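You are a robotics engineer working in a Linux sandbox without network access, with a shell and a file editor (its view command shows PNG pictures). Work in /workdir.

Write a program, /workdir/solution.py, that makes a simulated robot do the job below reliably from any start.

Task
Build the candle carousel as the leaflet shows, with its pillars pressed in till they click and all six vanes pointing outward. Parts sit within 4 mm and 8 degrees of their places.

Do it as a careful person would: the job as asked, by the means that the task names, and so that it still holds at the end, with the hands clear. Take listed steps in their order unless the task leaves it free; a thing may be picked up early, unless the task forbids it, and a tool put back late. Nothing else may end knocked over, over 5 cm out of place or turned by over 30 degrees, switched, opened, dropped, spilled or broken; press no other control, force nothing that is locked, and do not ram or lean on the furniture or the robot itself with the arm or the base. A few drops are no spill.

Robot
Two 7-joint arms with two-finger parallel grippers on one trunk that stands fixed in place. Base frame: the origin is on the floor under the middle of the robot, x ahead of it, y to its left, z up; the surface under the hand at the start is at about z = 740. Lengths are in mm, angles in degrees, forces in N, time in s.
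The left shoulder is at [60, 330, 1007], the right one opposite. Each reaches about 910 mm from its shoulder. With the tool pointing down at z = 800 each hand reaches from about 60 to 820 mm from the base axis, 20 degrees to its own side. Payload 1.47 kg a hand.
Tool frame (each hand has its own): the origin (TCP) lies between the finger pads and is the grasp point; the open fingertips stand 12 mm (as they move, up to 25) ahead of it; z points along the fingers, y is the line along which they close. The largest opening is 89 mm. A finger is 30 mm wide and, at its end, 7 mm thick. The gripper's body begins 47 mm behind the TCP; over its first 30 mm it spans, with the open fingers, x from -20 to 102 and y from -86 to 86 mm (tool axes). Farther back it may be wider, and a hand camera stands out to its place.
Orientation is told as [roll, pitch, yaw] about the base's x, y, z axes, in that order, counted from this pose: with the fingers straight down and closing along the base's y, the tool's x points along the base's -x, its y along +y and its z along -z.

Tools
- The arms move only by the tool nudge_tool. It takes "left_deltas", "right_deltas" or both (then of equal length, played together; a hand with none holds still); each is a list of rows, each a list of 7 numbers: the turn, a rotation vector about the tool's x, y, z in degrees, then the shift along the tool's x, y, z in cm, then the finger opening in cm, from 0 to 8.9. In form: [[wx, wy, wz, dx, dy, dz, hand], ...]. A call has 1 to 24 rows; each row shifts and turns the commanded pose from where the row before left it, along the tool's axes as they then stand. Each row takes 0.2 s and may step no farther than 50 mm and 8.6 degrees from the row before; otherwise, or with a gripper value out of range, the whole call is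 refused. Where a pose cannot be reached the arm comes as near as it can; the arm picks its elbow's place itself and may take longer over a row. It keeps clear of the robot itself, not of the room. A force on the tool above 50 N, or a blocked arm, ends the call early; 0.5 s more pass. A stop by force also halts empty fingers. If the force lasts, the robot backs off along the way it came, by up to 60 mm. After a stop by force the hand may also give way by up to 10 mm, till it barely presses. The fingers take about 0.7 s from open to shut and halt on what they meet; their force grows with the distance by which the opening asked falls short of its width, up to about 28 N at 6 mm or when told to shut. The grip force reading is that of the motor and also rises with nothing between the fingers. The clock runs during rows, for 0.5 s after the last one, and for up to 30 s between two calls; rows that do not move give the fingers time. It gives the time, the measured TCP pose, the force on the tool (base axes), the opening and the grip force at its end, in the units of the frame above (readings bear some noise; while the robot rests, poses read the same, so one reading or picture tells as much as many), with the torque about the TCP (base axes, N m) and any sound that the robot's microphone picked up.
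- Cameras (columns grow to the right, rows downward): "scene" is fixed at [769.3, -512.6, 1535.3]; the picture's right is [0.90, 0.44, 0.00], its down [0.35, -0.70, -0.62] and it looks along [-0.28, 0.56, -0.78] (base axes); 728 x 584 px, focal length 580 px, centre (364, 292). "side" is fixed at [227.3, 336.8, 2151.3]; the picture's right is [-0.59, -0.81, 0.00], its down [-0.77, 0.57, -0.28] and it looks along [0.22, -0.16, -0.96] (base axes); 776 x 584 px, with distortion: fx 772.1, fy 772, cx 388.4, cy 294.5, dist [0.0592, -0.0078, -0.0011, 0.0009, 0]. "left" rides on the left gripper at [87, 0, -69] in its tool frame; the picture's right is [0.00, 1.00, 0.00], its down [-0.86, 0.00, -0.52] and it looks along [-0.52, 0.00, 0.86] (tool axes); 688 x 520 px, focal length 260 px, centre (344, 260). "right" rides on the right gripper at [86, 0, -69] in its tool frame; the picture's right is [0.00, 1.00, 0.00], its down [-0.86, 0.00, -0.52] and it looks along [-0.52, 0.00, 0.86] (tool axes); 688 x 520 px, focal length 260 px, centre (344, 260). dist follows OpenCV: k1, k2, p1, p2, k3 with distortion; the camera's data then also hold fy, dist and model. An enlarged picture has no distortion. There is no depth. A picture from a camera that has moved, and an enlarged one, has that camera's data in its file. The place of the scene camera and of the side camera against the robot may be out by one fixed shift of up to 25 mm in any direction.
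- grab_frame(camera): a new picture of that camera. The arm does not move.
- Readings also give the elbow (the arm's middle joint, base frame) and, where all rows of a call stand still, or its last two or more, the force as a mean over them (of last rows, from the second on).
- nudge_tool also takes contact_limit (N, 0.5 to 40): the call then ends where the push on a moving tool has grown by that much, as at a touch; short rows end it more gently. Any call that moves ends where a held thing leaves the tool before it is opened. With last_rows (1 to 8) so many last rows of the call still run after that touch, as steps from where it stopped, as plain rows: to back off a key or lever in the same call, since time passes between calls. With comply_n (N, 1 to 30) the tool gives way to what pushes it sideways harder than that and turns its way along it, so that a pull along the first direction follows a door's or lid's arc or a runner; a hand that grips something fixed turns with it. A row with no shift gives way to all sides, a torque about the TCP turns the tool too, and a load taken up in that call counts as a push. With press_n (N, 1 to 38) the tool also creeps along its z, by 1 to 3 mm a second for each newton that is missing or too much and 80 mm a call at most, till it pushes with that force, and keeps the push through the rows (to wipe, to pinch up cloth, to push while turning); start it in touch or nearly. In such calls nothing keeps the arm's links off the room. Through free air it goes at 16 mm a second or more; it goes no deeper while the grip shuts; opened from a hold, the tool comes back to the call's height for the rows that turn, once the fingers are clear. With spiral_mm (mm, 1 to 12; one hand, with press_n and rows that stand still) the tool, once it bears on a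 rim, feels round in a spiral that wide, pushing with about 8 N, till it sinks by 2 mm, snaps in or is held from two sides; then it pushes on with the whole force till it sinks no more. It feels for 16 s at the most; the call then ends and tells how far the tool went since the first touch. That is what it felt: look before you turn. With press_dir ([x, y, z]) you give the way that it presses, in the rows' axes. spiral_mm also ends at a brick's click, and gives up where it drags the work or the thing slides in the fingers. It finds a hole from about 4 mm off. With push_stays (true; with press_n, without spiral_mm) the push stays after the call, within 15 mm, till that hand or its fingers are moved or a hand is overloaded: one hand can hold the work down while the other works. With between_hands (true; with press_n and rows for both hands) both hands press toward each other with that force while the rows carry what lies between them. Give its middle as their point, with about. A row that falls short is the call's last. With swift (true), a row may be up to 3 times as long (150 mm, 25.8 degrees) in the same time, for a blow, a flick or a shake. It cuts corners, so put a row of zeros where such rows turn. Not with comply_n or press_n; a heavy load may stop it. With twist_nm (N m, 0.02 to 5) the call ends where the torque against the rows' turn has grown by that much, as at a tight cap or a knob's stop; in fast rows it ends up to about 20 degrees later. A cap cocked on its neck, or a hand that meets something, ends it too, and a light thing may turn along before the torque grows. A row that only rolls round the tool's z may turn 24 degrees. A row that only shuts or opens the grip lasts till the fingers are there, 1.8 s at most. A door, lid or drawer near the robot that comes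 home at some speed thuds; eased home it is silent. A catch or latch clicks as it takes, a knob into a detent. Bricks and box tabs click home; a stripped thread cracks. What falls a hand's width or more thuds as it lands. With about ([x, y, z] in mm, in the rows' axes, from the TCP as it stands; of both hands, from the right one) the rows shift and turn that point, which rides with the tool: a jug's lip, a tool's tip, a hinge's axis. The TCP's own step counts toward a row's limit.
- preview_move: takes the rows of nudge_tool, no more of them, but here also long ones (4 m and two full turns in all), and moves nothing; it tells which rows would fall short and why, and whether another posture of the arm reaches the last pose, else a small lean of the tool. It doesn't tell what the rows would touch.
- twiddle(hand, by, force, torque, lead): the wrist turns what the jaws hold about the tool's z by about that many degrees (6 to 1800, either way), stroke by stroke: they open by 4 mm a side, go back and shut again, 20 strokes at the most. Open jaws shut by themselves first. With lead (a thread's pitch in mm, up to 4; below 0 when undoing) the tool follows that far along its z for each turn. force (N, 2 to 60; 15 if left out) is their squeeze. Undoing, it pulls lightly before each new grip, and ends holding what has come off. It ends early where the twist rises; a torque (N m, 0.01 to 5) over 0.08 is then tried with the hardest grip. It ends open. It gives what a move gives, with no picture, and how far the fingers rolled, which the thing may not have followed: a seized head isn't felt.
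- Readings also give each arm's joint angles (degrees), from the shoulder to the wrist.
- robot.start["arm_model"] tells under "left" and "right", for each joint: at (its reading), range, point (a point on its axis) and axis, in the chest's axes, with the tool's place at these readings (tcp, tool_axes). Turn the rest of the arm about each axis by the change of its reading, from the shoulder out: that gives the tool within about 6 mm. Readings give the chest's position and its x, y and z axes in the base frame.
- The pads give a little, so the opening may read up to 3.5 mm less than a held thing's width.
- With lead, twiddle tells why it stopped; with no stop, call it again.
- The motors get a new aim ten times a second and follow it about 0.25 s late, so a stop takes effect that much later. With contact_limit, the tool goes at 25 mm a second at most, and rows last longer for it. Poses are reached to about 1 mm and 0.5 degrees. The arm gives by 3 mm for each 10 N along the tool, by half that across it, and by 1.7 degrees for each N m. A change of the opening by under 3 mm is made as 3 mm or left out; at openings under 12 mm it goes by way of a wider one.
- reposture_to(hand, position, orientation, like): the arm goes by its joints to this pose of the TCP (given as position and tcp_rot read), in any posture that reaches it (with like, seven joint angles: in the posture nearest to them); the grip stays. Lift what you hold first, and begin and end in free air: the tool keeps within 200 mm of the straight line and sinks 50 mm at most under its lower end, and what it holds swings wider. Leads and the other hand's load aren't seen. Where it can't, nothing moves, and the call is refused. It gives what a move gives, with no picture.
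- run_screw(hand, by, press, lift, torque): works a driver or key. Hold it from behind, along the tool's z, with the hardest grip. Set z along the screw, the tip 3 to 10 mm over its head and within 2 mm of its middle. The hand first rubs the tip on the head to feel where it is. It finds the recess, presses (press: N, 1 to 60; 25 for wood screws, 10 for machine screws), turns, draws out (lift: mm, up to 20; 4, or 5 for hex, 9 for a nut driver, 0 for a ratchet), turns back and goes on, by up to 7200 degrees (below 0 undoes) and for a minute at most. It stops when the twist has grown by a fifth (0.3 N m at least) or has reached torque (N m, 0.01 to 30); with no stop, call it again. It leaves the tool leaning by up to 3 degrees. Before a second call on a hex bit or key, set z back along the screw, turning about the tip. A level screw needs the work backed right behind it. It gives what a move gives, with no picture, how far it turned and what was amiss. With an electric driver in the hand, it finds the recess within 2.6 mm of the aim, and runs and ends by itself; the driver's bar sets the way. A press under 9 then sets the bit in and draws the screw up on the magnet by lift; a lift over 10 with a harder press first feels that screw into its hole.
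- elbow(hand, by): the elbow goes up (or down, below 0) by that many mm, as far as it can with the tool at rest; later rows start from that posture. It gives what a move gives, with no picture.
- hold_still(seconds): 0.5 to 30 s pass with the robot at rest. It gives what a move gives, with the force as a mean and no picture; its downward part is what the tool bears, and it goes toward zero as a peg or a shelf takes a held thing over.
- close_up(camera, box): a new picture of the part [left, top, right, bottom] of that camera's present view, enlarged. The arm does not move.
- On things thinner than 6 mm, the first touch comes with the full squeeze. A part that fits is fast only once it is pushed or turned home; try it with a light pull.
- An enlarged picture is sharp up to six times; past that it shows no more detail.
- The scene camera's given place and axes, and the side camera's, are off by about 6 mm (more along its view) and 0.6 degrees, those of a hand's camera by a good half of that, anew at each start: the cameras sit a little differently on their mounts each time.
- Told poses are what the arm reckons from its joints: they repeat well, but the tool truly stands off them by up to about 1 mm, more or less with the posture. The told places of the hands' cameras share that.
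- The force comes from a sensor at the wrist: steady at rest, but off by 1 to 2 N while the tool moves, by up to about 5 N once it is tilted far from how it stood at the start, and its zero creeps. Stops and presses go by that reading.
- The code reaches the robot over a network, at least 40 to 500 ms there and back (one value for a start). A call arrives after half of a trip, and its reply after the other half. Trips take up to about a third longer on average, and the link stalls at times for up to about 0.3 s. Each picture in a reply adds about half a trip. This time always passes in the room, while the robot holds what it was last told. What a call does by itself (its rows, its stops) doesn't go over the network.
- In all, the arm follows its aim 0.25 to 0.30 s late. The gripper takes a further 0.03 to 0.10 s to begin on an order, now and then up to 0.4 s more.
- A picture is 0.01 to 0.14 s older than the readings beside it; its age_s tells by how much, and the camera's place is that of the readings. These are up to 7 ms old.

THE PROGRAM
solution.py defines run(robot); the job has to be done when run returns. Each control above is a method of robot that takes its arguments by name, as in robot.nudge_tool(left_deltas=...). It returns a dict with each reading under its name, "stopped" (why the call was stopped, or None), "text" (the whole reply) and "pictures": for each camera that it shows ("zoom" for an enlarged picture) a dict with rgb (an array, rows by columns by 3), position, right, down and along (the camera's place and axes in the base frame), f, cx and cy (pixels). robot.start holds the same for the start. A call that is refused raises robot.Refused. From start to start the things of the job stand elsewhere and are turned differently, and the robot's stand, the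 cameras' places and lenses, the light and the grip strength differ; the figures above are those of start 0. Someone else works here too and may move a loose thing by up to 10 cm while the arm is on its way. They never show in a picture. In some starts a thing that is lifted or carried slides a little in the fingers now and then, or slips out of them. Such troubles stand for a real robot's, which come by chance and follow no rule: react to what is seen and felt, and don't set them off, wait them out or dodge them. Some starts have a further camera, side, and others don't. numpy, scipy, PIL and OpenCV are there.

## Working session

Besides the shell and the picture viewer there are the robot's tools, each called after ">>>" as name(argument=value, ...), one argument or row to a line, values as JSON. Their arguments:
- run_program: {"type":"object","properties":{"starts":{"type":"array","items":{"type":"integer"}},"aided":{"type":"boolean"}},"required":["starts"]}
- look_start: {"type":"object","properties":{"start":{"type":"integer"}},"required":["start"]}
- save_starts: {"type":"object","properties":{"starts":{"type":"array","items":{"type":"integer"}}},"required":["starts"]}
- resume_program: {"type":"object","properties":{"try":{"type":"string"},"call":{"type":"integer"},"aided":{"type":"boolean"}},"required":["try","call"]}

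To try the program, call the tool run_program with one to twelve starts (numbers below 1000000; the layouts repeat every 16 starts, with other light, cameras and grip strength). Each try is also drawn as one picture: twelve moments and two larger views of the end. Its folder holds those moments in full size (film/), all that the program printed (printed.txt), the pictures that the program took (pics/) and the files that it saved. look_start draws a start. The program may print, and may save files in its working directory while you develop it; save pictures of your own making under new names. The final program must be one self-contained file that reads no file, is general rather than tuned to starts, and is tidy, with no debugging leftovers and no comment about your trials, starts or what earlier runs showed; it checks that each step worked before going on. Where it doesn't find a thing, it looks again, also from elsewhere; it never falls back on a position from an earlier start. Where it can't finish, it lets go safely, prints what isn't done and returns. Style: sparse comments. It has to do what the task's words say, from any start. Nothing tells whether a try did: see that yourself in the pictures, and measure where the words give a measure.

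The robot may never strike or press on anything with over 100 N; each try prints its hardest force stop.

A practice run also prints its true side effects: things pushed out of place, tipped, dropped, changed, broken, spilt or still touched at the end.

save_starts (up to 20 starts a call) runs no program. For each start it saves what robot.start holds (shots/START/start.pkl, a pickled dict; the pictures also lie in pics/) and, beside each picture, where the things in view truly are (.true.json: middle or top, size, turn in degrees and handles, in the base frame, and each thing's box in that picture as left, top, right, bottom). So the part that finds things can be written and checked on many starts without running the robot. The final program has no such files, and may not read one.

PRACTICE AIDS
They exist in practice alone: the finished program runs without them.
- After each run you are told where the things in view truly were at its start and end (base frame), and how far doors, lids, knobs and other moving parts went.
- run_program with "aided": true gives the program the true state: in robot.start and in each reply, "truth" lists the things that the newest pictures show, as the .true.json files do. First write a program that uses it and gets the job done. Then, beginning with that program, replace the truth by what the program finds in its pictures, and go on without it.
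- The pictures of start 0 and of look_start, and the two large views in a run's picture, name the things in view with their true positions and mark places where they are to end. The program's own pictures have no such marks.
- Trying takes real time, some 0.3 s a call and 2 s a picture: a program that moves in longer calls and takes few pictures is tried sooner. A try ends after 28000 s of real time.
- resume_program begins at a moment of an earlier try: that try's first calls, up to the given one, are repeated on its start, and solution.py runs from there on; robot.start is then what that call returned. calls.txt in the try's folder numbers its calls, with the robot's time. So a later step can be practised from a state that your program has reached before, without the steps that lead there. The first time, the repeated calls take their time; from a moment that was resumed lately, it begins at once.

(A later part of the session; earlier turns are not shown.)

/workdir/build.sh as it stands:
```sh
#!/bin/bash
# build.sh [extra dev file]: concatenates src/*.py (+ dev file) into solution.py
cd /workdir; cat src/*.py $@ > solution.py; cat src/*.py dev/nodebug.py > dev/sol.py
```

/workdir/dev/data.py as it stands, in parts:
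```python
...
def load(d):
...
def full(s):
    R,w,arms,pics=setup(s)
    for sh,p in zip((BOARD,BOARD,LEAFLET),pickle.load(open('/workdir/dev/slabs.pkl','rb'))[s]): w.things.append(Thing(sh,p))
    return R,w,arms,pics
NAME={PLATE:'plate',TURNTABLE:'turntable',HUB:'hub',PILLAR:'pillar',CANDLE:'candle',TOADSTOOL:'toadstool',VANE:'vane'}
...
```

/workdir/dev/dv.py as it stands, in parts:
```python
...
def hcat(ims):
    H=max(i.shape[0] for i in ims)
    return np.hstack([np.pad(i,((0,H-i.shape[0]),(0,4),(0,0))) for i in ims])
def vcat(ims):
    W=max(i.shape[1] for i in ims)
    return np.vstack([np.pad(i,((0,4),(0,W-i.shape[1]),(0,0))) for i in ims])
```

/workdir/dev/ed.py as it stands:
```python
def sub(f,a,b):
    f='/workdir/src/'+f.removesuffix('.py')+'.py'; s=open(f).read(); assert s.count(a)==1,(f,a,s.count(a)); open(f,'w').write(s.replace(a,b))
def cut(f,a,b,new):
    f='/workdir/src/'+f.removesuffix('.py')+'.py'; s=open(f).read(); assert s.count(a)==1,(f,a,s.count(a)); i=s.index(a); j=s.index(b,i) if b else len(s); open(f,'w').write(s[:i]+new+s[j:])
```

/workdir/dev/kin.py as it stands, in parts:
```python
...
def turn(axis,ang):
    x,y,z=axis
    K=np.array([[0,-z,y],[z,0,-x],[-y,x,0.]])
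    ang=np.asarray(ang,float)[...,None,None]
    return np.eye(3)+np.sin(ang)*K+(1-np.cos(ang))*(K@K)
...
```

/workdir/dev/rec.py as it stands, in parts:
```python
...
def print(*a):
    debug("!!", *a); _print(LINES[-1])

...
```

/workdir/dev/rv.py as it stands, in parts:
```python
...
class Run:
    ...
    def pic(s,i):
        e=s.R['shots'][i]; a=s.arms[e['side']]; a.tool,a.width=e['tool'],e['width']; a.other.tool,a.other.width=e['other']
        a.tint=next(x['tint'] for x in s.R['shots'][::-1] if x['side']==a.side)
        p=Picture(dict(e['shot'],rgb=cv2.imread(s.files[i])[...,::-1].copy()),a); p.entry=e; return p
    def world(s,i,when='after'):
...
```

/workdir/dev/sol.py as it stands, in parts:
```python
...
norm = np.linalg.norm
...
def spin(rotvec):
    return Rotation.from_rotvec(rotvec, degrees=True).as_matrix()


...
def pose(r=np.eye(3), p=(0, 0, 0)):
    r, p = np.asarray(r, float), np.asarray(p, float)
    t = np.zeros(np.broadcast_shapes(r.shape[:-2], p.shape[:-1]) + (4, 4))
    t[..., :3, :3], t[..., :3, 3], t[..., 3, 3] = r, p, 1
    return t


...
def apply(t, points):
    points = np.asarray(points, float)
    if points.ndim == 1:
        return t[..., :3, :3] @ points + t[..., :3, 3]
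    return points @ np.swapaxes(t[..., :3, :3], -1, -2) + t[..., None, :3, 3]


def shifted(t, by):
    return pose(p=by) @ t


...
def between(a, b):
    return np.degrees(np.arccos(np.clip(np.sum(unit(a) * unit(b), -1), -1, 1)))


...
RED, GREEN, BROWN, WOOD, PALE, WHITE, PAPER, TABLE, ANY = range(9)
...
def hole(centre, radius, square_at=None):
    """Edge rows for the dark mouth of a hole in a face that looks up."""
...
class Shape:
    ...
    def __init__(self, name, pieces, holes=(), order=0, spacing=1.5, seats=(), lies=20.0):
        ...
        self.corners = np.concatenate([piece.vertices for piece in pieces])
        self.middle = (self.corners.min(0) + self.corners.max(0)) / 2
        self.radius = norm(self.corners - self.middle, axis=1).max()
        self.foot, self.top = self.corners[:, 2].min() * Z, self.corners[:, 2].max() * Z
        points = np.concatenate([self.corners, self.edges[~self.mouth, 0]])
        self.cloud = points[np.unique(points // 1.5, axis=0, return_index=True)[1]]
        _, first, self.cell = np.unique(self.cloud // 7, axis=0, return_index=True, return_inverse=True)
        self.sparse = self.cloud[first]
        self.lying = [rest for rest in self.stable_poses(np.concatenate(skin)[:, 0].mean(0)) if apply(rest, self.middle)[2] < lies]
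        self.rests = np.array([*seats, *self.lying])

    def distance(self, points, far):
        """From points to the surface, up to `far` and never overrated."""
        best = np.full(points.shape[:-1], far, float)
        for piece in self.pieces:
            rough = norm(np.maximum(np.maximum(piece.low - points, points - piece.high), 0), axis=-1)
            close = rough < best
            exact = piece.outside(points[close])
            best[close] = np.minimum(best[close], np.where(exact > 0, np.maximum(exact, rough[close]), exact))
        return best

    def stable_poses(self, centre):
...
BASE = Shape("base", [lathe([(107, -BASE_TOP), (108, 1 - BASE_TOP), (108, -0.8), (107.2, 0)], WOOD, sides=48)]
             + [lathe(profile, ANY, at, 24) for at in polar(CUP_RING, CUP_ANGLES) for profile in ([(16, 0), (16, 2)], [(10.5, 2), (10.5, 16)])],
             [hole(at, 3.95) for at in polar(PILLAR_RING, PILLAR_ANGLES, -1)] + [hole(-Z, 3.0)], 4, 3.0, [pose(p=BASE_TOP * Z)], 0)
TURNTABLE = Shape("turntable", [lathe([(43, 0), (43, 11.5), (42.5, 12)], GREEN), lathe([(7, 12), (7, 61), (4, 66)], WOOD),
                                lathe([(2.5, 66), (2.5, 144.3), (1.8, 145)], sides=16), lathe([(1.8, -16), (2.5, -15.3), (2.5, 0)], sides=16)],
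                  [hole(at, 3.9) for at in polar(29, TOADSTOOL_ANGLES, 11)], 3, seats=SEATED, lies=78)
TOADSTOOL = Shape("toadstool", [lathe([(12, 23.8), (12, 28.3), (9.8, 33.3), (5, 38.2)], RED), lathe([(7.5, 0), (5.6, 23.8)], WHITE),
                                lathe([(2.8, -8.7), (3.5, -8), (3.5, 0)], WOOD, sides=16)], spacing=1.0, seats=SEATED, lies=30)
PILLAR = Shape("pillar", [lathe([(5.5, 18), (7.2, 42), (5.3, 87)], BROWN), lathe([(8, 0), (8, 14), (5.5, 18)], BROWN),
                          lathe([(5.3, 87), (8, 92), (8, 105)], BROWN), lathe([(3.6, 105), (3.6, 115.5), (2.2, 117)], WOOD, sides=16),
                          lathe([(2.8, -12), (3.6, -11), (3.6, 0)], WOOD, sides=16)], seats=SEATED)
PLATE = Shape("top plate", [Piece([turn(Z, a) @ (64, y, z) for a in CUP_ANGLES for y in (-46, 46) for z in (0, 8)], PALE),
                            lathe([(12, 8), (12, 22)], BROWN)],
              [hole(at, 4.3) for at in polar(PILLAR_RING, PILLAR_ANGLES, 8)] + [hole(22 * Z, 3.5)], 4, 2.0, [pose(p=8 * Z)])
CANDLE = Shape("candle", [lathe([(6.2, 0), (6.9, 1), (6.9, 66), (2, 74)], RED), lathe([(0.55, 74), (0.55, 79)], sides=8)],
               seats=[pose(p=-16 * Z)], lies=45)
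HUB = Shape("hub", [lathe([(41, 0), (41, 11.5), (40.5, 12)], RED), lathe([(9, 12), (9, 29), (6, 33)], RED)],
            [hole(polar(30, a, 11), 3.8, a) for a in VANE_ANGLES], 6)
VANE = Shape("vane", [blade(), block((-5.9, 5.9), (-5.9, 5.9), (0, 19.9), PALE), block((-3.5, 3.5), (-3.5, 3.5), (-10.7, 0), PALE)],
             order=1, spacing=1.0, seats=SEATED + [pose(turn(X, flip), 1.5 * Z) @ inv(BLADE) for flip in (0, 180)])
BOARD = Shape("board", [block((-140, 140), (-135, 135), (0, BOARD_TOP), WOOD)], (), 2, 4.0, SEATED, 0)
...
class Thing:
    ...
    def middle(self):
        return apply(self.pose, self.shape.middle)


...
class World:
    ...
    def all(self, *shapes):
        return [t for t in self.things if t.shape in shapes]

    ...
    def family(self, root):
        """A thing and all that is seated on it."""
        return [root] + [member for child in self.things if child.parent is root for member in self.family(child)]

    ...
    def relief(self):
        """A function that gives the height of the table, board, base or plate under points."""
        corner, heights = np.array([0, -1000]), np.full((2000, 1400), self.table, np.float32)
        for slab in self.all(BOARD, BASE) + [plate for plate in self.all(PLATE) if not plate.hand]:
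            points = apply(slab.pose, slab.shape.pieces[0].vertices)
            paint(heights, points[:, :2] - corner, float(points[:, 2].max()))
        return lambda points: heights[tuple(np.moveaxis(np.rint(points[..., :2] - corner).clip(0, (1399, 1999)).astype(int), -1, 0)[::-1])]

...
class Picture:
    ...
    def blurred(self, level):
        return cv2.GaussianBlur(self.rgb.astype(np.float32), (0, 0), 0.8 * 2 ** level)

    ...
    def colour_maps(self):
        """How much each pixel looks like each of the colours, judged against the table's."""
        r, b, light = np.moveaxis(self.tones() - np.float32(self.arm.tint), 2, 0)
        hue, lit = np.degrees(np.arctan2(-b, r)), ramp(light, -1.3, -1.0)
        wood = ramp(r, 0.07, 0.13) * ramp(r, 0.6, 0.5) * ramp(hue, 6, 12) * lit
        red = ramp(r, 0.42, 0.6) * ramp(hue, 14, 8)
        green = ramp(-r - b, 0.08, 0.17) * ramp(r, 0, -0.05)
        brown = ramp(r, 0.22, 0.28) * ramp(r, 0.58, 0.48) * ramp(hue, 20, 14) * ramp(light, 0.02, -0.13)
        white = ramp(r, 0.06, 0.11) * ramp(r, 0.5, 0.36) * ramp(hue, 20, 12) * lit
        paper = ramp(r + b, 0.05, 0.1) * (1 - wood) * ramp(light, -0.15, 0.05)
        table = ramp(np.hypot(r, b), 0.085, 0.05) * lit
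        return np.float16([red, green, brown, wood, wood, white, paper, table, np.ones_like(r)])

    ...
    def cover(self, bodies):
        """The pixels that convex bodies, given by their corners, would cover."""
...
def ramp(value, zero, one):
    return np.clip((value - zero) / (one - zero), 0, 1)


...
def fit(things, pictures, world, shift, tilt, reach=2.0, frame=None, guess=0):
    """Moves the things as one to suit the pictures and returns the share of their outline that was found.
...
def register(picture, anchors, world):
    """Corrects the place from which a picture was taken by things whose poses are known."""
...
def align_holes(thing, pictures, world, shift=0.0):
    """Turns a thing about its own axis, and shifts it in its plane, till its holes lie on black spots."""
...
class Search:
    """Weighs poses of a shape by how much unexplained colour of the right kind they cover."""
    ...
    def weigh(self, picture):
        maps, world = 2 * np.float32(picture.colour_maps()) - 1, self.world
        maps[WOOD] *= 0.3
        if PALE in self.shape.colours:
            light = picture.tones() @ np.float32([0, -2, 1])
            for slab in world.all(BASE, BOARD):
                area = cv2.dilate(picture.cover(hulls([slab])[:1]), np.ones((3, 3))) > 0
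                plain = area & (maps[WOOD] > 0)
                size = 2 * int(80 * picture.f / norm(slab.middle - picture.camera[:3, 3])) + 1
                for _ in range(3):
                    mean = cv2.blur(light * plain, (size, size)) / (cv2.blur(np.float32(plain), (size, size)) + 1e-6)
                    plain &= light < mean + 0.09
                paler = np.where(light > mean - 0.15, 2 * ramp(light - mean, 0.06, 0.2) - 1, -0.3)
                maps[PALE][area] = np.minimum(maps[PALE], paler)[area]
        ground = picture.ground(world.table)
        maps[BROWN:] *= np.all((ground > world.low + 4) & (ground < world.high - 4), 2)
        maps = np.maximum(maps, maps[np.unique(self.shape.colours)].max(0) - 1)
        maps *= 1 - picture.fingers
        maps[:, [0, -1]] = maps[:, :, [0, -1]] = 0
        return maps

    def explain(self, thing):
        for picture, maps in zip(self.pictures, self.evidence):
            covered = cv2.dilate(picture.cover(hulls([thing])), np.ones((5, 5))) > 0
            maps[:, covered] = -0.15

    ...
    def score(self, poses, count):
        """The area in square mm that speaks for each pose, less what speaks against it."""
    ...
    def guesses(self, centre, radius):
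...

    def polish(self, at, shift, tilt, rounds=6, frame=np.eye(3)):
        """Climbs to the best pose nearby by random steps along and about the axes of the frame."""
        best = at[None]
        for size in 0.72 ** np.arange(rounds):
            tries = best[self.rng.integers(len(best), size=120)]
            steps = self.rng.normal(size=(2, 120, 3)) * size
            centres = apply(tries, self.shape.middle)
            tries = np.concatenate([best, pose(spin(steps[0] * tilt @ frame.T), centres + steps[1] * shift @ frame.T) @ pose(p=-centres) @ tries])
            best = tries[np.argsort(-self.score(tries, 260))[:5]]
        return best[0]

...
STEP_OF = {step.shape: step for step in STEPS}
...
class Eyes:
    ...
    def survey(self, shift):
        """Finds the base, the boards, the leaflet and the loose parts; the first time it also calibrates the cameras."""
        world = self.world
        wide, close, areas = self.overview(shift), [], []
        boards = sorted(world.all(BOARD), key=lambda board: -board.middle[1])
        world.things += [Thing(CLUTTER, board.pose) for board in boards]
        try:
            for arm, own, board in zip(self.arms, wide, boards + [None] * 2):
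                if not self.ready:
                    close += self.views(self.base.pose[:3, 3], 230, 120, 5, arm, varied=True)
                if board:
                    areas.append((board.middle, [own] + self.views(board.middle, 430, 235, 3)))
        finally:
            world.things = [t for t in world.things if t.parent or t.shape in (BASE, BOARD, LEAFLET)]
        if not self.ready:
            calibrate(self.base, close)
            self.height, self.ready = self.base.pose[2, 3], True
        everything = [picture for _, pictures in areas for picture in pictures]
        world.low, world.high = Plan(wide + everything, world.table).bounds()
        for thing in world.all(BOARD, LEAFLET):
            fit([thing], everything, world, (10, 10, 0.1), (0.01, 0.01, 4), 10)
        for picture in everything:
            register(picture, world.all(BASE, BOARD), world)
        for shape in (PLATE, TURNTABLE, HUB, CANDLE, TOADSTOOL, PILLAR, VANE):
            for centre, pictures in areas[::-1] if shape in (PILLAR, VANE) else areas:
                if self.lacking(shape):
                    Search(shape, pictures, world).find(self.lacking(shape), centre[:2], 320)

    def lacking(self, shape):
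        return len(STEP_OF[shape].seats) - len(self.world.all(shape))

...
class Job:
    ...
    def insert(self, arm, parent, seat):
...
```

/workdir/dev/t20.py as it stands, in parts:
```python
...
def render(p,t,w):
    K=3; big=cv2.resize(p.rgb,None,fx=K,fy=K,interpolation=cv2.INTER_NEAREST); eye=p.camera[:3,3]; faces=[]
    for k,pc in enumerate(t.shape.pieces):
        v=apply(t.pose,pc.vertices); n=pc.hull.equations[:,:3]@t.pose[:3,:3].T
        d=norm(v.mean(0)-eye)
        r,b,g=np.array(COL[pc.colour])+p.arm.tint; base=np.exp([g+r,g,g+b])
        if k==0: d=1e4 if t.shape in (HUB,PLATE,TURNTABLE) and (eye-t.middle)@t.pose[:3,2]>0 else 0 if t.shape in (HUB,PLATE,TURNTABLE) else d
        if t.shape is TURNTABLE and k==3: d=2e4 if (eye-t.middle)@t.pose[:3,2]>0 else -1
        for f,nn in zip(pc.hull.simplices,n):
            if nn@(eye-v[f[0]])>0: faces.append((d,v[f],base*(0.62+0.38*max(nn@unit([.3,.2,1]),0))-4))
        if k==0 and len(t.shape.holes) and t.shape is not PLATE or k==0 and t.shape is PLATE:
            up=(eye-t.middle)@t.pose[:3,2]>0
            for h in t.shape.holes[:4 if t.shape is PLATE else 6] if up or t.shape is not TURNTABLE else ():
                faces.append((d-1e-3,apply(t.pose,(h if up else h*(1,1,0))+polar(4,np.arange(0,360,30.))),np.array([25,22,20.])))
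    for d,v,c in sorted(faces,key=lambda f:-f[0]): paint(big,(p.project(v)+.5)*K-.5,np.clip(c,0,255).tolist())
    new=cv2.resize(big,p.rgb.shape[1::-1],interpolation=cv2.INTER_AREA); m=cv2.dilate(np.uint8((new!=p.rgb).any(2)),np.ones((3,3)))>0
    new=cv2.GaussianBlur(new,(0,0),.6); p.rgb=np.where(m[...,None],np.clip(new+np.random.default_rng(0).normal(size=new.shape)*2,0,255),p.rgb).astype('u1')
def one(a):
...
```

View /workdir/v/a.png

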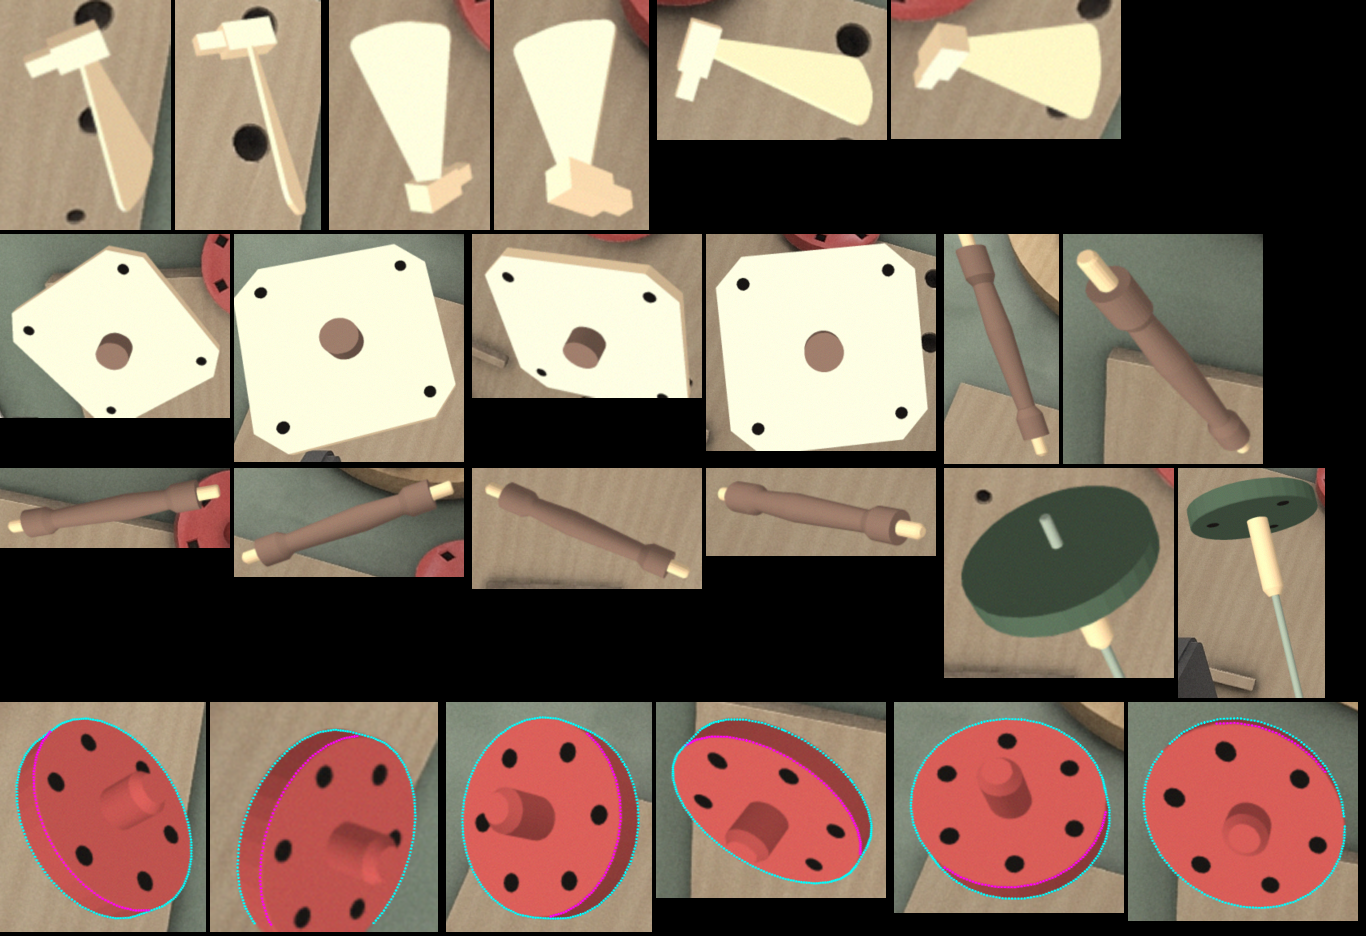

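```bash
cd /workdir && cat > /tmp/a.py <<'E'
import sys; sys.path.insert(0,'/workdir/dev')
from rv import *
for d in sorted(glob.glob('/workdir/runs/01[678]_*')):
    if not os.path.exists(d+'/rec.pkl'): continue
    r=Run(int(d.split('/')[-1][:3]),int(d.split('start')[1])); w=r.world(19,'before'); out=d[-11:]
    for ids,shape in (((7,8,9),PLATE),((15,16,17),VANE)):
        px=[];lk=[]
        for i in ids:
            p=r.pic(i); m=cv2.erode(p.cover([apply(t.pose,shape.pieces[0].vertices) for t in w.all(shape)]),np.ones((3,3)))>0
            px.append(p.rgb[m]); lk.append(p.colour_maps()[PALE][m])
        px=np.concatenate(px); o=np.argsort(px[:,1]); out+='  %s tint %s top %s like %.2f'%(shape.name[:3],p.arm.tint.round(2),px[o[int(len(o)*.85):int(len(o)*.95)]].mean(0).round(),np.concatenate(lk).astype(float).mean())
    print(out)
E
python3 /tmp/a.py
```

```text
/016_start0  top tint [-0.09 -0.1   5.08] top [223. 197. 155.] like 0.97  van tint [-0.06 -0.14  5.23] top [255. 240. 189.] like 0.96
016_start11  top tint [-0.04 -0.12  4.99] top [210. 176. 136.] like 0.97  van tint [-0.05 -0.15  5.09] top [255. 225. 173.] like 1.00
016_start13  top tint [-0.12 -0.07  5.14] top [220. 200. 164.] like 0.97  van tint [-0.11 -0.07  5.18] top [229. 212. 177.] like 1.00
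016_start14  top tint [-0.05 -0.13  5.  ] top [185. 156. 117.] like 0.98  van tint [-0.07 -0.14  5.11] top [242. 210. 165.] like 0.99
/016_start5  top tint [-0.09 -0.08  4.96] top [194. 171. 137.] like 0.97  van tint [-0.07 -0.11  4.95] top [213. 188. 154.] like 1.00
/016_start7  top tint [-0.07 -0.11  5.08] top [222. 191. 148.] like 0.97  van tint [-0.1  -0.08  5.05] top [245. 219. 181.] like 1.00
/016_start8  top tint [-0.07 -0.11  5.19] top [213. 184. 143.] like 0.97  van tint [-0.07 -0.13  5.07] top [250. 218. 173.] like 1.00
017_start12  top tint [-0.06 -0.11  4.85] top [175. 148. 113.] like 0.97  van tint [-0.04 -0.15  5.06] top [233. 201. 159.] like 1.00
017_start13  top tint [-0.12 -0.07  5.14] top [220. 200. 164.] like 0.97  van tint [-0.11 -0.07  5.18] top [227. 211. 179.] like 1.00
017_start14  top tint [-0.05 -0.13  5.  ] top [195. 163. 122.] like 0.97  van tint [-0.07 -0.14  5.11] top [249. 217. 170.] like 0.99
017_start15  top tint [-0.07 -0.09  5.06] top [228. 198. 156.] like 0.97  van tint [-0.05 -0.1   5.25] top [255. 225. 179.] like 1.00
/017_start4  top tint [-0.03 -0.13  5.08] top [221. 181. 135.] like 0.97  van tint [-0.08 -0.12  5.08] top [229. 204. 164.] like 1.00
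/017_start9  top tint [-0.11 -0.07  5.12] top [204. 184. 148.] like 0.97  van tint [-0.09 -0.11  4.99] top [224. 197. 158.] like 1.00
018_start17  top tint [-0.06 -0.13  5.01] top [211. 179. 137.] like 0.97  van tint [-0.09 -0.09  4.94] top [212. 191. 161.] like 1.00
018_start18  top tint [-0.12 -0.09  5.14] top [214. 193. 152.] like 0.97  van tint [-0.06 -0.12  4.95] top [255. 232. 186.] like 1.00
018_start19  top tint [-0.07 -0.09  4.99] top [203. 173. 135.] like 0.97  van tint [-0.03 -0.14  5.22] top [255. 221. 174.] like 0.99
018_start22  top tint [-0.03 -0.12  5.12] top [233. 193. 146.] like 0.97  van tint [-0.07 -0.13  5.03] top [254. 226. 181.] like 1.00
018_start24  top tint [-0.06 -0.14  5.06] top [192. 163. 123.] like 0.97  van tint [-0.03 -0.15  4.94] top [232. 195. 153.] like 1.00
018_start26  top tint [-0.07 -0.12  5.26] top [209. 180. 136.] like 0.97  van tint [-0.05 -0.14  4.99] top [243. 208. 164.] like 1.00
```

```bash
cd /workdir && cat > /tmp/e.py <<'E'
import sys; sys.path.insert(0,'/workdir/dev')
from ed import *
sub('60_picture','''        wood = ramp(r, 0.07, 0.13) * ramp(r, 0.6, 0.5) * ramp(hue, 6, 12) * lit
''','''        rgb = self.blurred(0)
        glaring = ramp(rgb[..., 0], 248, 253) * ramp(rgb[..., 1] - rgb[..., 2], 15, 30)
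        wood = np.maximum(ramp(r, 0.07, 0.13) * ramp(r, 0.6, 0.5) * ramp(hue, 6, 12) * lit, glaring)
''')
sub('60_picture','white = ramp(r, 0.06, 0.11) * ramp(r, 0.5, 0.36) * ramp(hue, 20, 12) * lit','white = ramp(r + 0.05 * glaring, 0.06, 0.11) * ramp(r, 0.5, 0.36) * ramp(hue, 20, 12) * lit')
sub('60_picture','table = ramp(np.hypot(r, b), 0.085, 0.05) * lit','table = ramp(np.hypot(r, b), 0.085, 0.05) * lit * (1 - glaring)')
E
python3 /tmp/e.py; ./build.sh dev/rec.py; sed -i 's/r,b,g=np.array(COL\[pc.colour\])+p.arm.tint;/r,b,g=np.array(COL[pc.colour])+p.arm.tint*(1,1,0)+(0,0,5.0+0.25*(t.middle[0]%1));/' dev/t20.py; cd dev; export OPENBLAS_NUM_THREADS=1; time python3 t20.py hub,candle,pillar,toadstool,vane,plate,turntable 18
```

```text
hub 3 tilt 0 [ 20.8  179.75   0.     1.03] 1s
hub 5 tilt 28 [ 21.42 179.65   0.     0.96] 1s
hub 7 tilt 31 [ 21.45 179.58   0.     0.93] 1s
hub 8 tilt 35 [ 21.44 179.38   0.     1.04] 1s
hub 13 tilt 30 [ 21.14 179.72   0.     1.06] 1s
hub 17 tilt 30 [ 21.21 179.78   0.     1.05] 1s
candle 1 tilt 60 [ 11.9  179.94   0.     0.81] 1s
pillar 1 tilt 121 None 1s
pillar 2 tilt 107 None 0s
pillar 5 tilt 102 [  0.15 179.97   0.     0.85] 1s
pillar 8 tilt 61 None 1s
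pillar 10 tilt 106 [  0.1  179.8    0.     0.84] 1s
pillar 13 tilt 102 [  0.05 179.83   0.     0.85] 1s
pillar 15 tilt 90 [  0.09 179.88   0.     0.9 ] 0s
vane 4 tilt 96 None 7s
vane 7 tilt 63 None 6s
vane 8 tilt 173 [ 11.12 178.91   0.19   0.82] 2s
vane 9 tilt 90 None 6s
vane 10 tilt 83 None 7s
vane 14 tilt 82 None 7s
vane 16 tilt 85 None 6s
plate 0 tilt 165 None 4s
plate 1 tilt 33 None 4s
plate 5 tilt 159 None 3s
plate 7 tilt 140 None 3s
plate 8 tilt 139 None 4s
plate 11 tilt 23 None 3s
plate 13 tilt 27 None 3s
plate 14 tilt 15 [ 17.84 175.94   0.     0.64] 1s
plate 16 tilt 144 None 3s
plate 17 tilt 30 None 3s
turntable 1 tilt 74 [117.05 179.81   0.     0.64] 1s
turntable 2 tilt 94 None 5s
turntable 10 tilt 111 None 4s
turntable 13 tilt 120 None 5s
{'hub': '12/18', 'candle': '17/18', 'pillar': '11/18', 'toadstool': '18/18', 'vane': '11/18', 'plate': '8/18', 'turntable': '14/18'}
real	1m54.359s
user	3m42.319s
sys	0m1.488s
```

```bash
cd /workdir && cat > /tmp/e.py <<'E'
import sys; sys.path.insert(0,'/workdir/dev')
from ed import *
sub('20_parts','''        self.lying = [rest for rest in self.stable_poses(np.concatenate(skin)[:, 0].mean(0)) if apply(rest, self.middle)[2] < lies]
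''','''        self.lying = [rest for rest in self.stable_poses(np.concatenate(skin)[:, 0].mean(0))
                      if apply(rest, self.middle)[2] < lies and self.may_lie(rest)]
        self.turned_over = pose(turn(X, 180.0), 2 * self.key * (0, 1, 1))
''')
sub('20_parts','''    def distance(self, points, far):
''','''    def may_lie(self, at):
        """Discs are not looked for upside down, as their outline alone would always fit."""
        return self.order < 2 or at[2, 2] > -0.65

    def distance(self, points, far):
''')
cut('75_search','    def polish(self, at',None,'''    def polish(self, at, shift, tilt, rounds):
        """Climbs to the best pose nearby by random steps."""
        best = at[None]
        for size in 0.72 ** np.arange(rounds):
            tries = best[self.rng.integers(len(best), size=20 * rounds)]
            steps, centres = self.rng.normal(size=(2, len(tries), 3)) * size, apply(tries, self.shape.middle)
            tries = np.concatenate([best, pose(spin(steps[0] * tilt), centres + steps[1] * shift) @ pose(p=-centres) @ tries])
            best = tries[np.argsort(-self.score(tries, 260))[:5]]
        return best[0]

    def refine(self, at):
        """The thing as it would rest there, unless a pose free of the surface suits the pictures clearly better."""
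        shape, step, found = self.shape, max(3.0, self.shape.radius / 15), []
        for free, bonus, enough in ((np.array([0.06, 0.06, 1]), 0.07, 0.9), (np.ones(3), 0, 0.75), (np.full(3, 2.5), -0.03, 0)):
            thing, shift = Thing(shape, at), step * np.array([1, 1, max(free[0], 0.15)])
            thing.pose = self.polish(at, shift * (1, 1, min(free[0], 1.5)), 9 * free * min(1, 50 / shape.radius), 6 if free[0] <= 1 else 10)
            if shape is not PLATE:
                align_holes(thing, self.pictures, self.world, 3.0)
            thing.quality = fit([thing], self.pictures, self.world, shift, 7 * free, step) + bonus
            corners = apply(thing.pose, shape.sparse)
            # Only a part that stands upright can reach down into a hole.
            if thing.pose[2, 2] < 0.9:
                thing.quality -= 0.05 * max(self.relief(corners).min() - corners[:, 2].min() - 3, 0) + (not shape.may_lie(thing.pose))
            found.append(thing)
            if max(t.quality for t in found) > enough:
                break
        return max(found, key=lambda t: t.quality)

    def identify(self, poses, most):
        """The best thing that comes of a cluster of guesses, the likeliest first; `most` is the score of that one."""
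        shape, tried = self.shape, []
        probes = apply(poses, shape.middle + shape.radius * 0.7 * np.array([Z, -Z, X] if shape.order == 1 else [Z, -Z]))
        left = np.ones(len(poses), bool)

        def merit(thing):
            return thing.quality + 0.3 * self.score(thing.pose[None], 400)[0] / most + 0.15 * (thing.pose[2, 2] > -0.7)

        while left.any() and len(tried) < (7 if shape.order == 1 else 4) and not any(t.quality > 0.88 and t.pose[2, 2] > -0.5 for t in tried):
            tried.append(self.refine(poses[left.argmax()]))
            left &= norm(probes - probes[left.argmax()], axis=2).max(1) > 0.35 * shape.radius
        best = max(tried, key=merit)
        if best.pose[2, 2] < 0.98 and shape.may_lie(best.pose @ shape.turned_over):
            best = max(best, self.refine(best.pose @ shape.turned_over), key=merit)
        return best

    def find(self, count, centre, radius, least=0.5):
        poses, found, misses = self.guesses(centre, radius), [], 0
        while len(found) < count and len(poses) and misses < 4:
            scores = self.score(poses, 200)
            poses, scores = poses[np.argsort(-scores)], np.sort(scores)[::-1]
            if scores[0] < 0.025 * self.shape.area:
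                break
            middles = apply(poses, self.shape.middle)
            near = norm(middles - middles[0], axis=1) < max(14, 0.45 * self.shape.radius)
            best = self.identify(poses[near & (scores > 0.45 * scores[0])], scores[0])
            if best.quality > least and self.score(best.pose[None], 400)[0] > 0.5 * scores[0]:
                found.append(best)
                self.world.things.append(best)
                self.explain(best)
            else:
                misses += 1
            poses = poses[~near]
        return found
''')
E
python3 /tmp/e.py; ./build.sh dev/rec.py; cd dev; export OPENBLAS_NUM_THREADS=1; time python3 t20.py hub,candle,pillar,toadstool,vane,plate,turntable 18
```

```text
pillar 2 tilt 107 None 0s
vane 4 tilt 96 None 10s
vane 7 tilt 63 None 10s
vane 8 tilt 173 [ 11.12 178.91   0.19   0.82] 3s
vane 9 tilt 90 None 10s
vane 10 tilt 83 None 10s
vane 14 tilt 82 None 10s
vane 16 tilt 85 None 9s
plate 1 tilt 30 None 5s
plate 4 tilt 28 None 5s
turntable 2 tilt 94 None 9s
turntable 10 tilt 111 None 9s
{'hub': '18/18', 'candle': '18/18', 'pillar': '17/18', 'toadstool': '18/18', 'vane': '11/18', 'plate': '16/18', 'turntable': '16/18'}
real	2m7.631s
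user	4m10.840s
sys	0m1.153s
```

```bash
cd /workdir && python3 - <<'E'
import cv2,glob,sys
sys.path.insert(0,'dev')
from dv import hcat,vcat
ims=[cv2.imread(f) for f in sorted(glob.glob('v/s_*'))]
cv2.imwrite('v/a.png',vcat([hcat(ims[i:i+3]) for i in range(0,len(ims),3)]))
E
cat > /tmp/a.py <<'E'
import sys; sys.path.insert(0,'/workdir/dev')
from t20 import *
old=Search.identify
def ide(s,poses,most):
    t=old(s,poses,most); print('  seed',apply(poses[0],s.shape.middle),round(most),'->',t.middle,t.pose[:3,2],round(t.quality,2),s.score(t.pose[None],400)); return t
Search.identify=ide
og=Search.__init__
import t20
orr=t20.render
def rr(p,t,w): orr(p,t,w); rr.t=t
t20.render=rr
def ini(s,*a):
    og(s,*a); print('truth',rr.t.middle,rr.t.pose[:3,2],'score',s.score(rr.t.pose[None],400),'area',s.shape.area)
Search.__init__=ini
for a in (('vane',4),('vane',9),('vane',10),('vane',14),('pillar',2),('plate',1),('turntable',2)): print(one(a)[2])
E
cd dev; python3 /tmp/a.py
```

```text
truth [499.67 281.42 772.83] [-0.82 -0.56 -0.1 ] score [968.14] area 5216.0
  seed [467.98  88.06 766.63] 1553 -> [461.88  76.66 760.02] [ 0.13 -0.01  0.99] 0.34 [1600.8]
  seed [460.08  73.42 757.39] 1470 -> [459.39  58.04 767.97] [-0.54  0.29  0.79] 0.4 [1245.49]
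  seed [450.81  60.19 767.3 ] 1346 -> [444.16  62.32 767.96] [-0.2   0.58  0.79] 0.4 [1258.94]
  seed [484.3   97.41 771.53] 1257 -> [477.43  93.74 766.63] [-0.   -0.01  1.  ] 0.33 [1399.05]
vane 4 tilt 96 None 10s
truth [551.06 246.05 770.32] [ 1.    0.06 -0.  ] score [641.94] area 5216.0
  seed [575.64  86.4  770.84] 1193 -> [560.29  93.09 771.63] [0.43 0.87 0.26] 0.4 [988.37]
  seed [585.22  76.5  757.39] 1045 -> [580.6   79.99 771.5 ] [0.73 0.63 0.26] 0.31 [1116.23]
  seed [557.79  94.2  773.16] 1031 -> [558.08  96.06 771.49] [0.4  0.88 0.25] 0.44 [955.12]
  seed [602.37  68.72 757.39] 933 -> [602.05  68.74 768.03] [-0.53 -0.3   0.79] 0.38 [811.77]
vane 9 tilt 90 None 10s
truth [590.52 266.81 785.27] [0.57 0.82 0.12] score [1381.21] area 5216.0
  seed [463.22  78.53 766.63] 1564 -> [461.88  76.66 760.24] [0.11 0.   0.99] 0.34 [1583.28]
  seed [448.32  63.89 757.39] 1495 -> [447.81  62.15 767.94] [-0.3   0.54  0.78] 0.41 [1232.7]
  seed [478.81  94.23 766.63] 1468 -> [468.37  87.89 766.59] [-0.01 -0.01  1.  ] 0.35 [1446.44]
  seed [439.26  45.68 757.39] 1219 -> [442.69  61.62 768.09] [-0.28  0.55  0.78] 0.45 [1178.07]
vane 10 tilt 83 None 10s
truth [505.94 251.8  782.84] [-0.19 -0.97  0.14] score [1406.] area 5216.0
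  seed [572.04  87.62 771.53] 1216 -> [560.98  94.13 770.88] [0.45 0.8  0.4 ] 0.42 [944.52]
  seed [584.77  79.97 757.39] 1084 -> [581.5   82.82 766.66] [ 0.04 -0.01  1.  ] 0.34 [1130.85]
  seed [553.84  97.67 773.16] 966 -> [559.28  92.84 773.18] [ 0.46  0.89 -0.02] 0.41 [971.1]
  seed [598.86  70.96 767.97] 953 -> [601.71  68.85 767.83] [-0.52 -0.3   0.8 ] 0.36 [850.63]
vane 14 tilt 82 None 10s
truth [550.62 170.45 781.32] [ 0.88  0.36 -0.3 ] score [1278.55] area 5505.75
pillar 2 tilt 107 None 0s
truth [437.22 269.58 804.79] [-0.39  0.31  0.87] score [8942.88] area 36360.0
  seed [433.67 271.71 769.01] 8510 -> [441.9  265.14 777.11] [-0.01 -0.    1.  ] 0.21 [8586.58]
  seed [420.74 238.17 777.01] 6231 -> [440.24 262.45 769.3 ] [ 0.01 -0.    1.  ] 0.23 [7006.53]
  seed [446.94 304.87 777.01] 4487 -> [437.22 267.49 769.13] [0.01 0.01 1.  ] 0.2 [8867.09]
  seed [460.69 238.1  777.01] 3829 -> [444.59 264.69 769.1 ] [-0.   -0.01  1.  ] 0.24 [6426.24]
plate 1 tilt 30 None 5s
truth [519.3  293.81 797.19] [-0.39  0.92 -0.07] score [2671.77] area 16947.0
  seed [513.19 294.1  783.57] 2597 -> [565.2  186.16 805.11] [ 0.39 -0.92  0.07] 0.46 [2866.18]
  seed [565.11 294.54 783.57] 2000 -> [564.99 186.06 805.13] [ 0.39 -0.92  0.07] 0.46 [2859.8]
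  seed [515.69 247.65 833.65] 1917 -> [523.54 266.49 844.92] [-0.24  0.23  0.94] 0.2 [2035.06]
  seed [488.24 262.43 783.57] 1709 -> [565.39 186.26 805.17] [ 0.39 -0.92  0.07] 0.43 [2857.7]
turntable 2 tilt 94 None 9s
```

View /workdir/v/a.png

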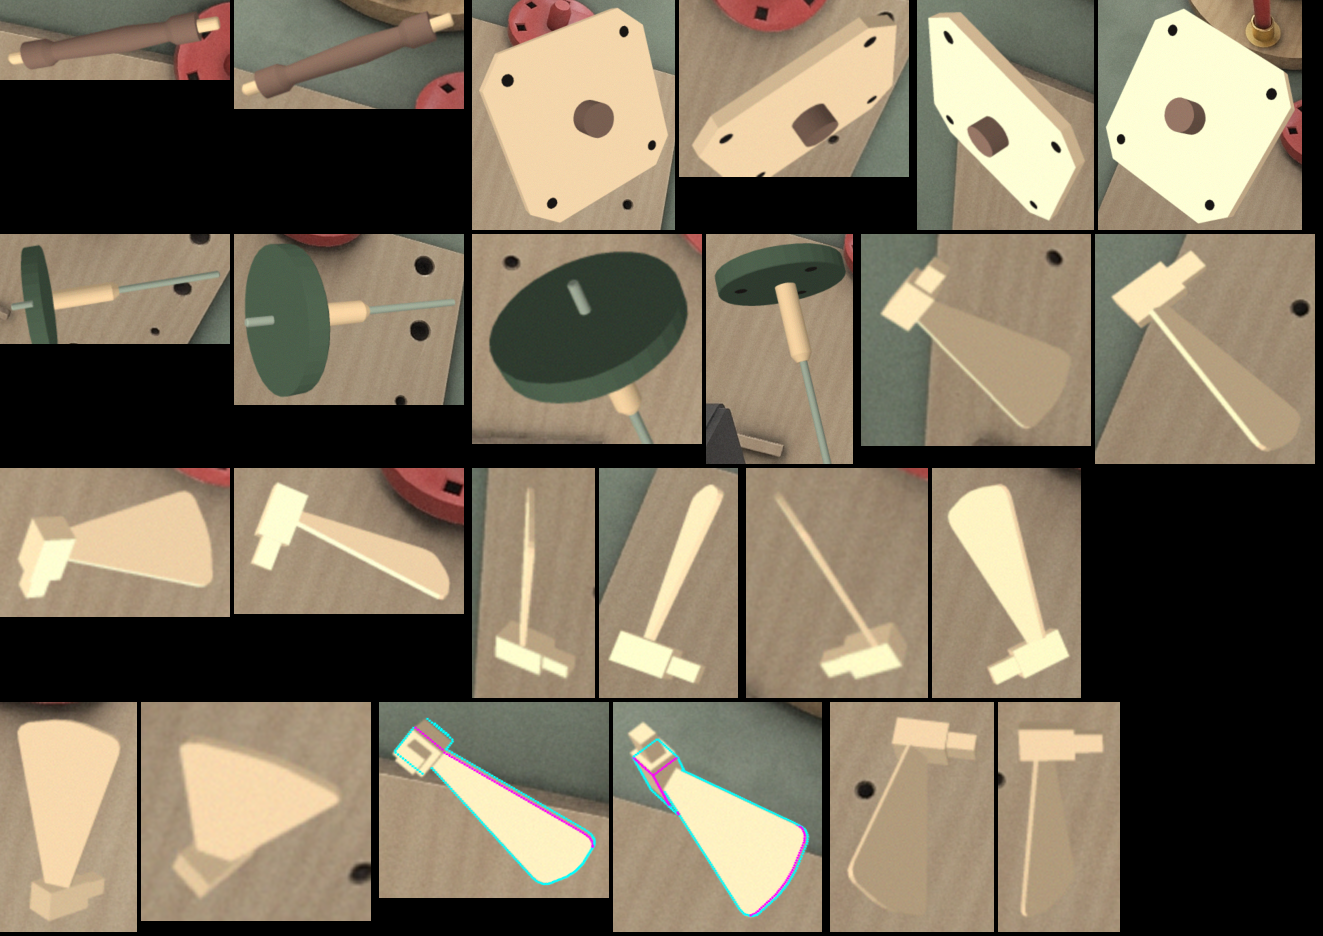

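```bash
cd /workdir && cat > /tmp/e.py <<'E'
import sys; sys.path.insert(0,'/workdir/dev')
from ed import *
sub('20_parts','''        self.rests = np.array([*seats, *self.lying])
''','''        propped = [shifted(rest, 13 * Z) for rest in self.lying if order == 0 and abs(rest[2, 2]) < 0.5]
        self.rests = np.array([*seats, *self.lying, *propped])
''')
sub('75_search','''                maps[PALE][area] = np.minimum(maps[PALE], paler)[area]
''','''                # The shadows of what stands on the base make the rest of it seem pale.
                maps[PALE][area] = np.minimum(maps[PALE], paler)[area] * (0.3 if world.family(slab)[1:] else 1)
''')
E
python3 /tmp/e.py; ./build.sh dev/rec.py; cd dev; export OPENBLAS_NUM_THREADS=1; time python3 t20.py pillar,vane,candle,toadstool 24; mkdir -p old; cp found*.pkl old/; time python3 t7.py
```

```text
vane 8 tilt 173 [ 11.12 178.91   0.19   0.82] 2s
{'pillar': '24/24', 'vane': '23/24', 'candle': '24/24', 'toadstool': '24/24'}
0 | plat 1 0.9s 96 | turn 1 2.7s 85 | hub 1 0.4s 90 | cand 4 1.4s 97 94 96 93 | toad 3 1.7s 91 90 91 | pill 4 2.1s 88 84 85 87 | vane 6 6.6s 86 95 91 90 91 90
1 | plat 1 1.0s 95 | turn 1 3.3s 87 | hub 1 0.6s 88 | cand 4 1.4s 89 92 93 94 | toad 3 2.0s 96 91 95 | pill 4 2.2s 87 85 88 81 | vane 6 7.3s 90 89 90 93 89 77
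2 | plat 1 1.5s 88 | turn 1 3.4s 82 | hub 1 1.6s 85 | cand 4 4.7s 81 51(e24 t90/0) 82(e3 t1/0) 81 | toad 2 4.0s 87 76 | pill 4 2.2s 89 87 86 89 | vane 6 6.2s 94 94 93 95 91 80
3 | plat 1 3.0s 69 | turn 1 3.3s 80 | hub 1 1.5s 77 | cand 4 2.5s 87 85 92(e3 t1/0) 90 | toad 3 3.7s 81 83 82 | pill 4 1.8s 92 93 89 88 | vane 6 6.2s 86 92 95 93 91 88
4 | plat 1 1.3s 90 | turn 1 3.3s 85 | hub 1 2.0s 86 | cand 4 2.8s 91(e3 t1/0) 93 87 86 | toad 3 4.5s 80 53(e9 t42/0) 90 | pill 4 2.2s 83 83 82 80 | vane 6 8.8s 87 88 90 91 88 90
5 | plat 1 3.2s 65 | turn 1 3.7s 70(e4 t0/0) | hub 1 3.1s 61 | cand 4 4.6s 71(e3 t1/0) 81(e3 t0/0) 63(e4 t1/0) 69 | toad 3 5.1s 61 56 62(e6 t5/0) | pill 4 1.9s 86 87 91 89 | vane 6 9.1s 82 91 89 93 86 91
6 | plat 1 0.9s 90 | turn 1 3.3s 83 | hub 1 1.9s 83 | cand 4 2.9s 87(e3 t0/0) 88(e3 t0/0) 85 81 | toad 3 3.3s 83 86 78 | pill 4 2.0s 89 88 90 88 | vane 6 8.7s 93 80 95 94 93 86
7 | plat 1 0.9s 92 | turn 1 3.2s 82 | hub 1 1.9s 86 | cand 4 2.4s 90(e3 t1/0) 85 86 88 | toad 3 4.0s 86 87 90 | pill 4 1.5s 95 95 95 94 | vane 6 4.4s 96 96 94 97 92 94
8 | plat 1 1.3s 94 | turn 1 3.4s 86 | hub 1 2.0s 87 | cand 4 3.2s 91 88 89 90 | toad 3 2.6s 91 94 87 | pill 4 1.5s 92 93 91 91 | vane 6 6.5s 91 93 93 93 94 96
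9 | plat 1 0.9s 93 | turn 1 3.4s 86 | hub 1 2.0s 87 | cand 4 1.5s 92 93 93 89 | toad 3 3.5s 91 85 86 | pill 4 1.8s 86 89 89 90 | vane 6 4.4s 92 92 93 90 94 90
10 | plat 1 2.6s 86 | turn 1 3.3s 81 | hub 1 1.9s 85 | cand 4 3.1s 87 83 85 85 | toad 3 4.3s 86 78 81 | pill 4 1.5s 94 94 93 92 | vane 6 6.7s 94 93 87(e1 t29/35) 95 96 96
11 | plat 1 0.9s 94 | turn 1 3.3s 85 | hub 1 1.5s 86 | cand 4 2.7s 89 86(e3 t0/0) 90(e3 t0/0) 84 | toad 3 2.6s 92 88 87 | pill 4 1.7s 94 93 89 91 | vane 6 4.8s 94 91 94 93 93 89
12 | plat 1 2.3s 84 | turn 1 3.4s 79 | hub 1 2.0s 83 | cand 4 3.4s 85 85 82 82 | toad 3 4.6s 79 80 86 | pill 4 2.0s 89 84 90 88 | vane 6 6.4s 92 91 89 94 71 80
13 | plat 1 0.9s 97 | turn 1 1.0s 89 | hub 1 1.5s 88 | cand 4 1.4s 92 95 90 90 | toad 3 1.3s 94 89 96 | pill 4 1.8s 91 90 87 85 | vane 6 7.3s 84 94 90 92 91 88
14 | plat 1 2.6s 85 | turn 1 3.2s 82 | hub 1 1.5s 82 | cand 4 2.9s 88 85 83(e3 t1/0) 82 | toad 3 4.9s 81 76 84 | pill 4 1.6s 95 97 91 91 | vane 6 4.4s 94 95 95 96 95 90
15 | plat 1 2.9s 58(e3 t3/0) | turn 1 1.1s 89 | hub 1 0.6s 88 | cand 4 1.4s 95 94 92 94 | toad 3 1.1s 95 91 95 | pill 4 2.1s 88 86 83 88 | vane 6 4.0s 91 88 90 90 88 91
real	0m55.447s
user	1m47.573s
sys	0m1.169s

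real	3m0.519s
user	5m51.706s
sys	0m2.546s
```

```bash
cd /workdir && cat > /tmp/e.py <<'E'
import sys; sys.path.insert(0,'/workdir/dev')
from ed import *
sub('88_eyes','''        for shape in (PLATE, TURNTABLE, HUB, CANDLE, TOADSTOOL, PILLAR, VANE):
            for centre, pictures in areas[::-1] if shape in (PILLAR, VANE) else areas:
                if self.lacking(shape):
                    Search(shape, pictures, world).find(self.lacking(shape), centre[:2], 320)
''','''        self.find_parts(areas)

    def find_parts(self, areas):
        """Takes the clear finds first, so that a doubtful one cannot claim what belongs to another part."""
        for least in (0.7, 0.5):
            for shape in (PLATE, TURNTABLE, HUB, CANDLE, TOADSTOOL, PILLAR, VANE):
                for centre, pictures in areas[::-1] if shape in (PILLAR, VANE) else areas:
                    if self.lacking(shape):
                        Search(shape, pictures, self.world).find(self.lacking(shape), centre[:2], 320, least)
''')
sub('75_search','radius, least=0.5):','radius, least):')
E
python3 /tmp/e.py; ./build.sh dev/rec.py; cat > dev/t21.py <<'E'
"""replays the part search on the surveys of job runs: t21.py [glob]"""
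from rv import *
from data import NAME
import json
from multiprocessing import Pool
def one(d):
    cv2.setNumThreads(1); s=int(d.split('start')[1]); r=Run(int(d.split('/')[-1][:3]),s)
    n=next(i for i,e in enumerate(r.R['shots']) if any(t[0]=='vane' for t in e['before']))
    w=r.world(n,'before'); old=[t for t in w.things if t.shape in NAME]; w.things=[t for t in w.things if t not in old]
    first=next(i for i in range(2,n) if r.R['shots'][i]['side']=='right')
    L,Rb=sorted(w.all(BOARD),key=lambda t:-t.middle[1])
    areas=[(L.middle,[r.pic(i) for i in (0,first-3,first-2,first-1)]),(Rb.middle,[r.pic(i) for i in (1,n-3,n-2,n-1)])]
    for _,ps in areas:
        for p in ps: register(p,w.all(BASE,BOARD),w)
    t0=time.time(); r.job.eyes.find_parts(areas); line='%s %.0fs'%(d[-11:],time.time()-t0)
    tr=json.load(open('/workdir/shots/%d/pics/000_scene.true.json'%(s%16)))['things']
    for sh,name in NAME.items():
        f=w.all(sh); line+=' | %s%s'%(name[:2],'' if len(f)==len(STEP_OF[sh].seats) else ' COUNT %d'%len(f))+' %d'%(100*min([t.quality for t in f]+[9]))
        for t in f:
            ks=[k for k in tr if name in k['name']]
            if ks:
                k=min(ks,key=lambda k:norm(k['centre']-t.middle)); e=norm(k['centre']-t.middle); dt=between(t.pose[:3,2],Z)-k['tilt']
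                if (e>4 or abs(dt)>6) and not (sh is CANDLE and e>40 and abs(dt)<6): line+='(e%.0f t%.0f/%d)'%(e,between(t.pose[:3,2],Z),k['tilt'])
            elif t.pose[2,2]<.99: line+='(t%.0f)'%between(t.pose[:3,2],Z)
    return line
if __name__=='__main__':
    with Pool(2) as P:
        for l in P.imap(one,[d for d in sorted(glob.glob('/workdir/runs/'+(sys.argv[1:] or ['01[678]'])[0]+'_*')) if os.path.exists(d+'/rec.pkl')]): print(l,flush=True)
E
cd dev; cp old/found*.pkl .; export OPENBLAS_NUM_THREADS=1; time python3 t21.py
```

```text
/016_start0 16s | pl 96 | tu 85 | hu 89 | pi 82 | ca 92 | to 92 | va 85
016_start11 20s | pl 92 | tu 84 | hu 86 | pi 83 | ca 85 | to 90 | va 82
016_start13 19s | pl 94 | tu 86 | hu 86 | pi 84 | ca 91 | to 88 | va 84
016_start14 21s | pl 87 | tu 82 | hu 83 | pi 89 | ca 84 | to 79 | va 90
/016_start5 38s | pl 90 | tu 81 | hu 81 | pi 77 | ca 79 | to 74 | va 79
/016_start7 20s | pl 92 | tu 84 | hu 85 | pi 92 | ca 85 | to 87 | va 83
/016_start8 20s | pl 92 | tu 85 | hu 86 | pi 89 | ca 86 | to 86 | va 91
017_start12 24s | pl 85 | tu 81 | hu 82 | pi 85 | ca 80 | to 75 | va 76
017_start13 20s | pl 93 | tu 86 | hu 86 | pi 85 | ca 91 | to 88 | va 84
017_start14 22s | pl 85 | tu 84 | hu 81 | pi 88 | ca 80 | to 80 | va 89
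017_start15 12s | pl 98 | tu 90 | hu 88 | pi 87 | ca 93 | to 90 | va 92
/017_start4 21s | pl 92 | tu 85 | hu 86 | pi 81 | ca 83 | to 81 | va 88
/017_start9 18s | pl 92 | tu 84 | hu 87 | pi 89 | ca 87 | to 80 | va 90
018_start17 19s | pl 92 | tu 84 | hu 85 | pi 93 | ca 89 | to 86 | va 81
018_start18 15s | pl 93 | tu 88 | hu 88 | pi 88 | ca 93 | to 90 | va 85
018_start19 20s | pl 94 | tu 86 | hu 87 | pi 90 | ca 87 | to 86 | va 86
018_start22 22s | pl 85 | tu 78 | hu 79 | pi 89 | ca 77 | to 81 | va 74
018_start24 25s | pl 83 | tu 79 | hu 82 | pi 95 | ca 77 | to 84 | va 88
018_start26 24s | pl 87 | tu 84 | hu 86 | pi 87 | ca 87 | to 79 | va 85
real	3m28.470s
user	6m44.007s
sys	0m2.982s
```

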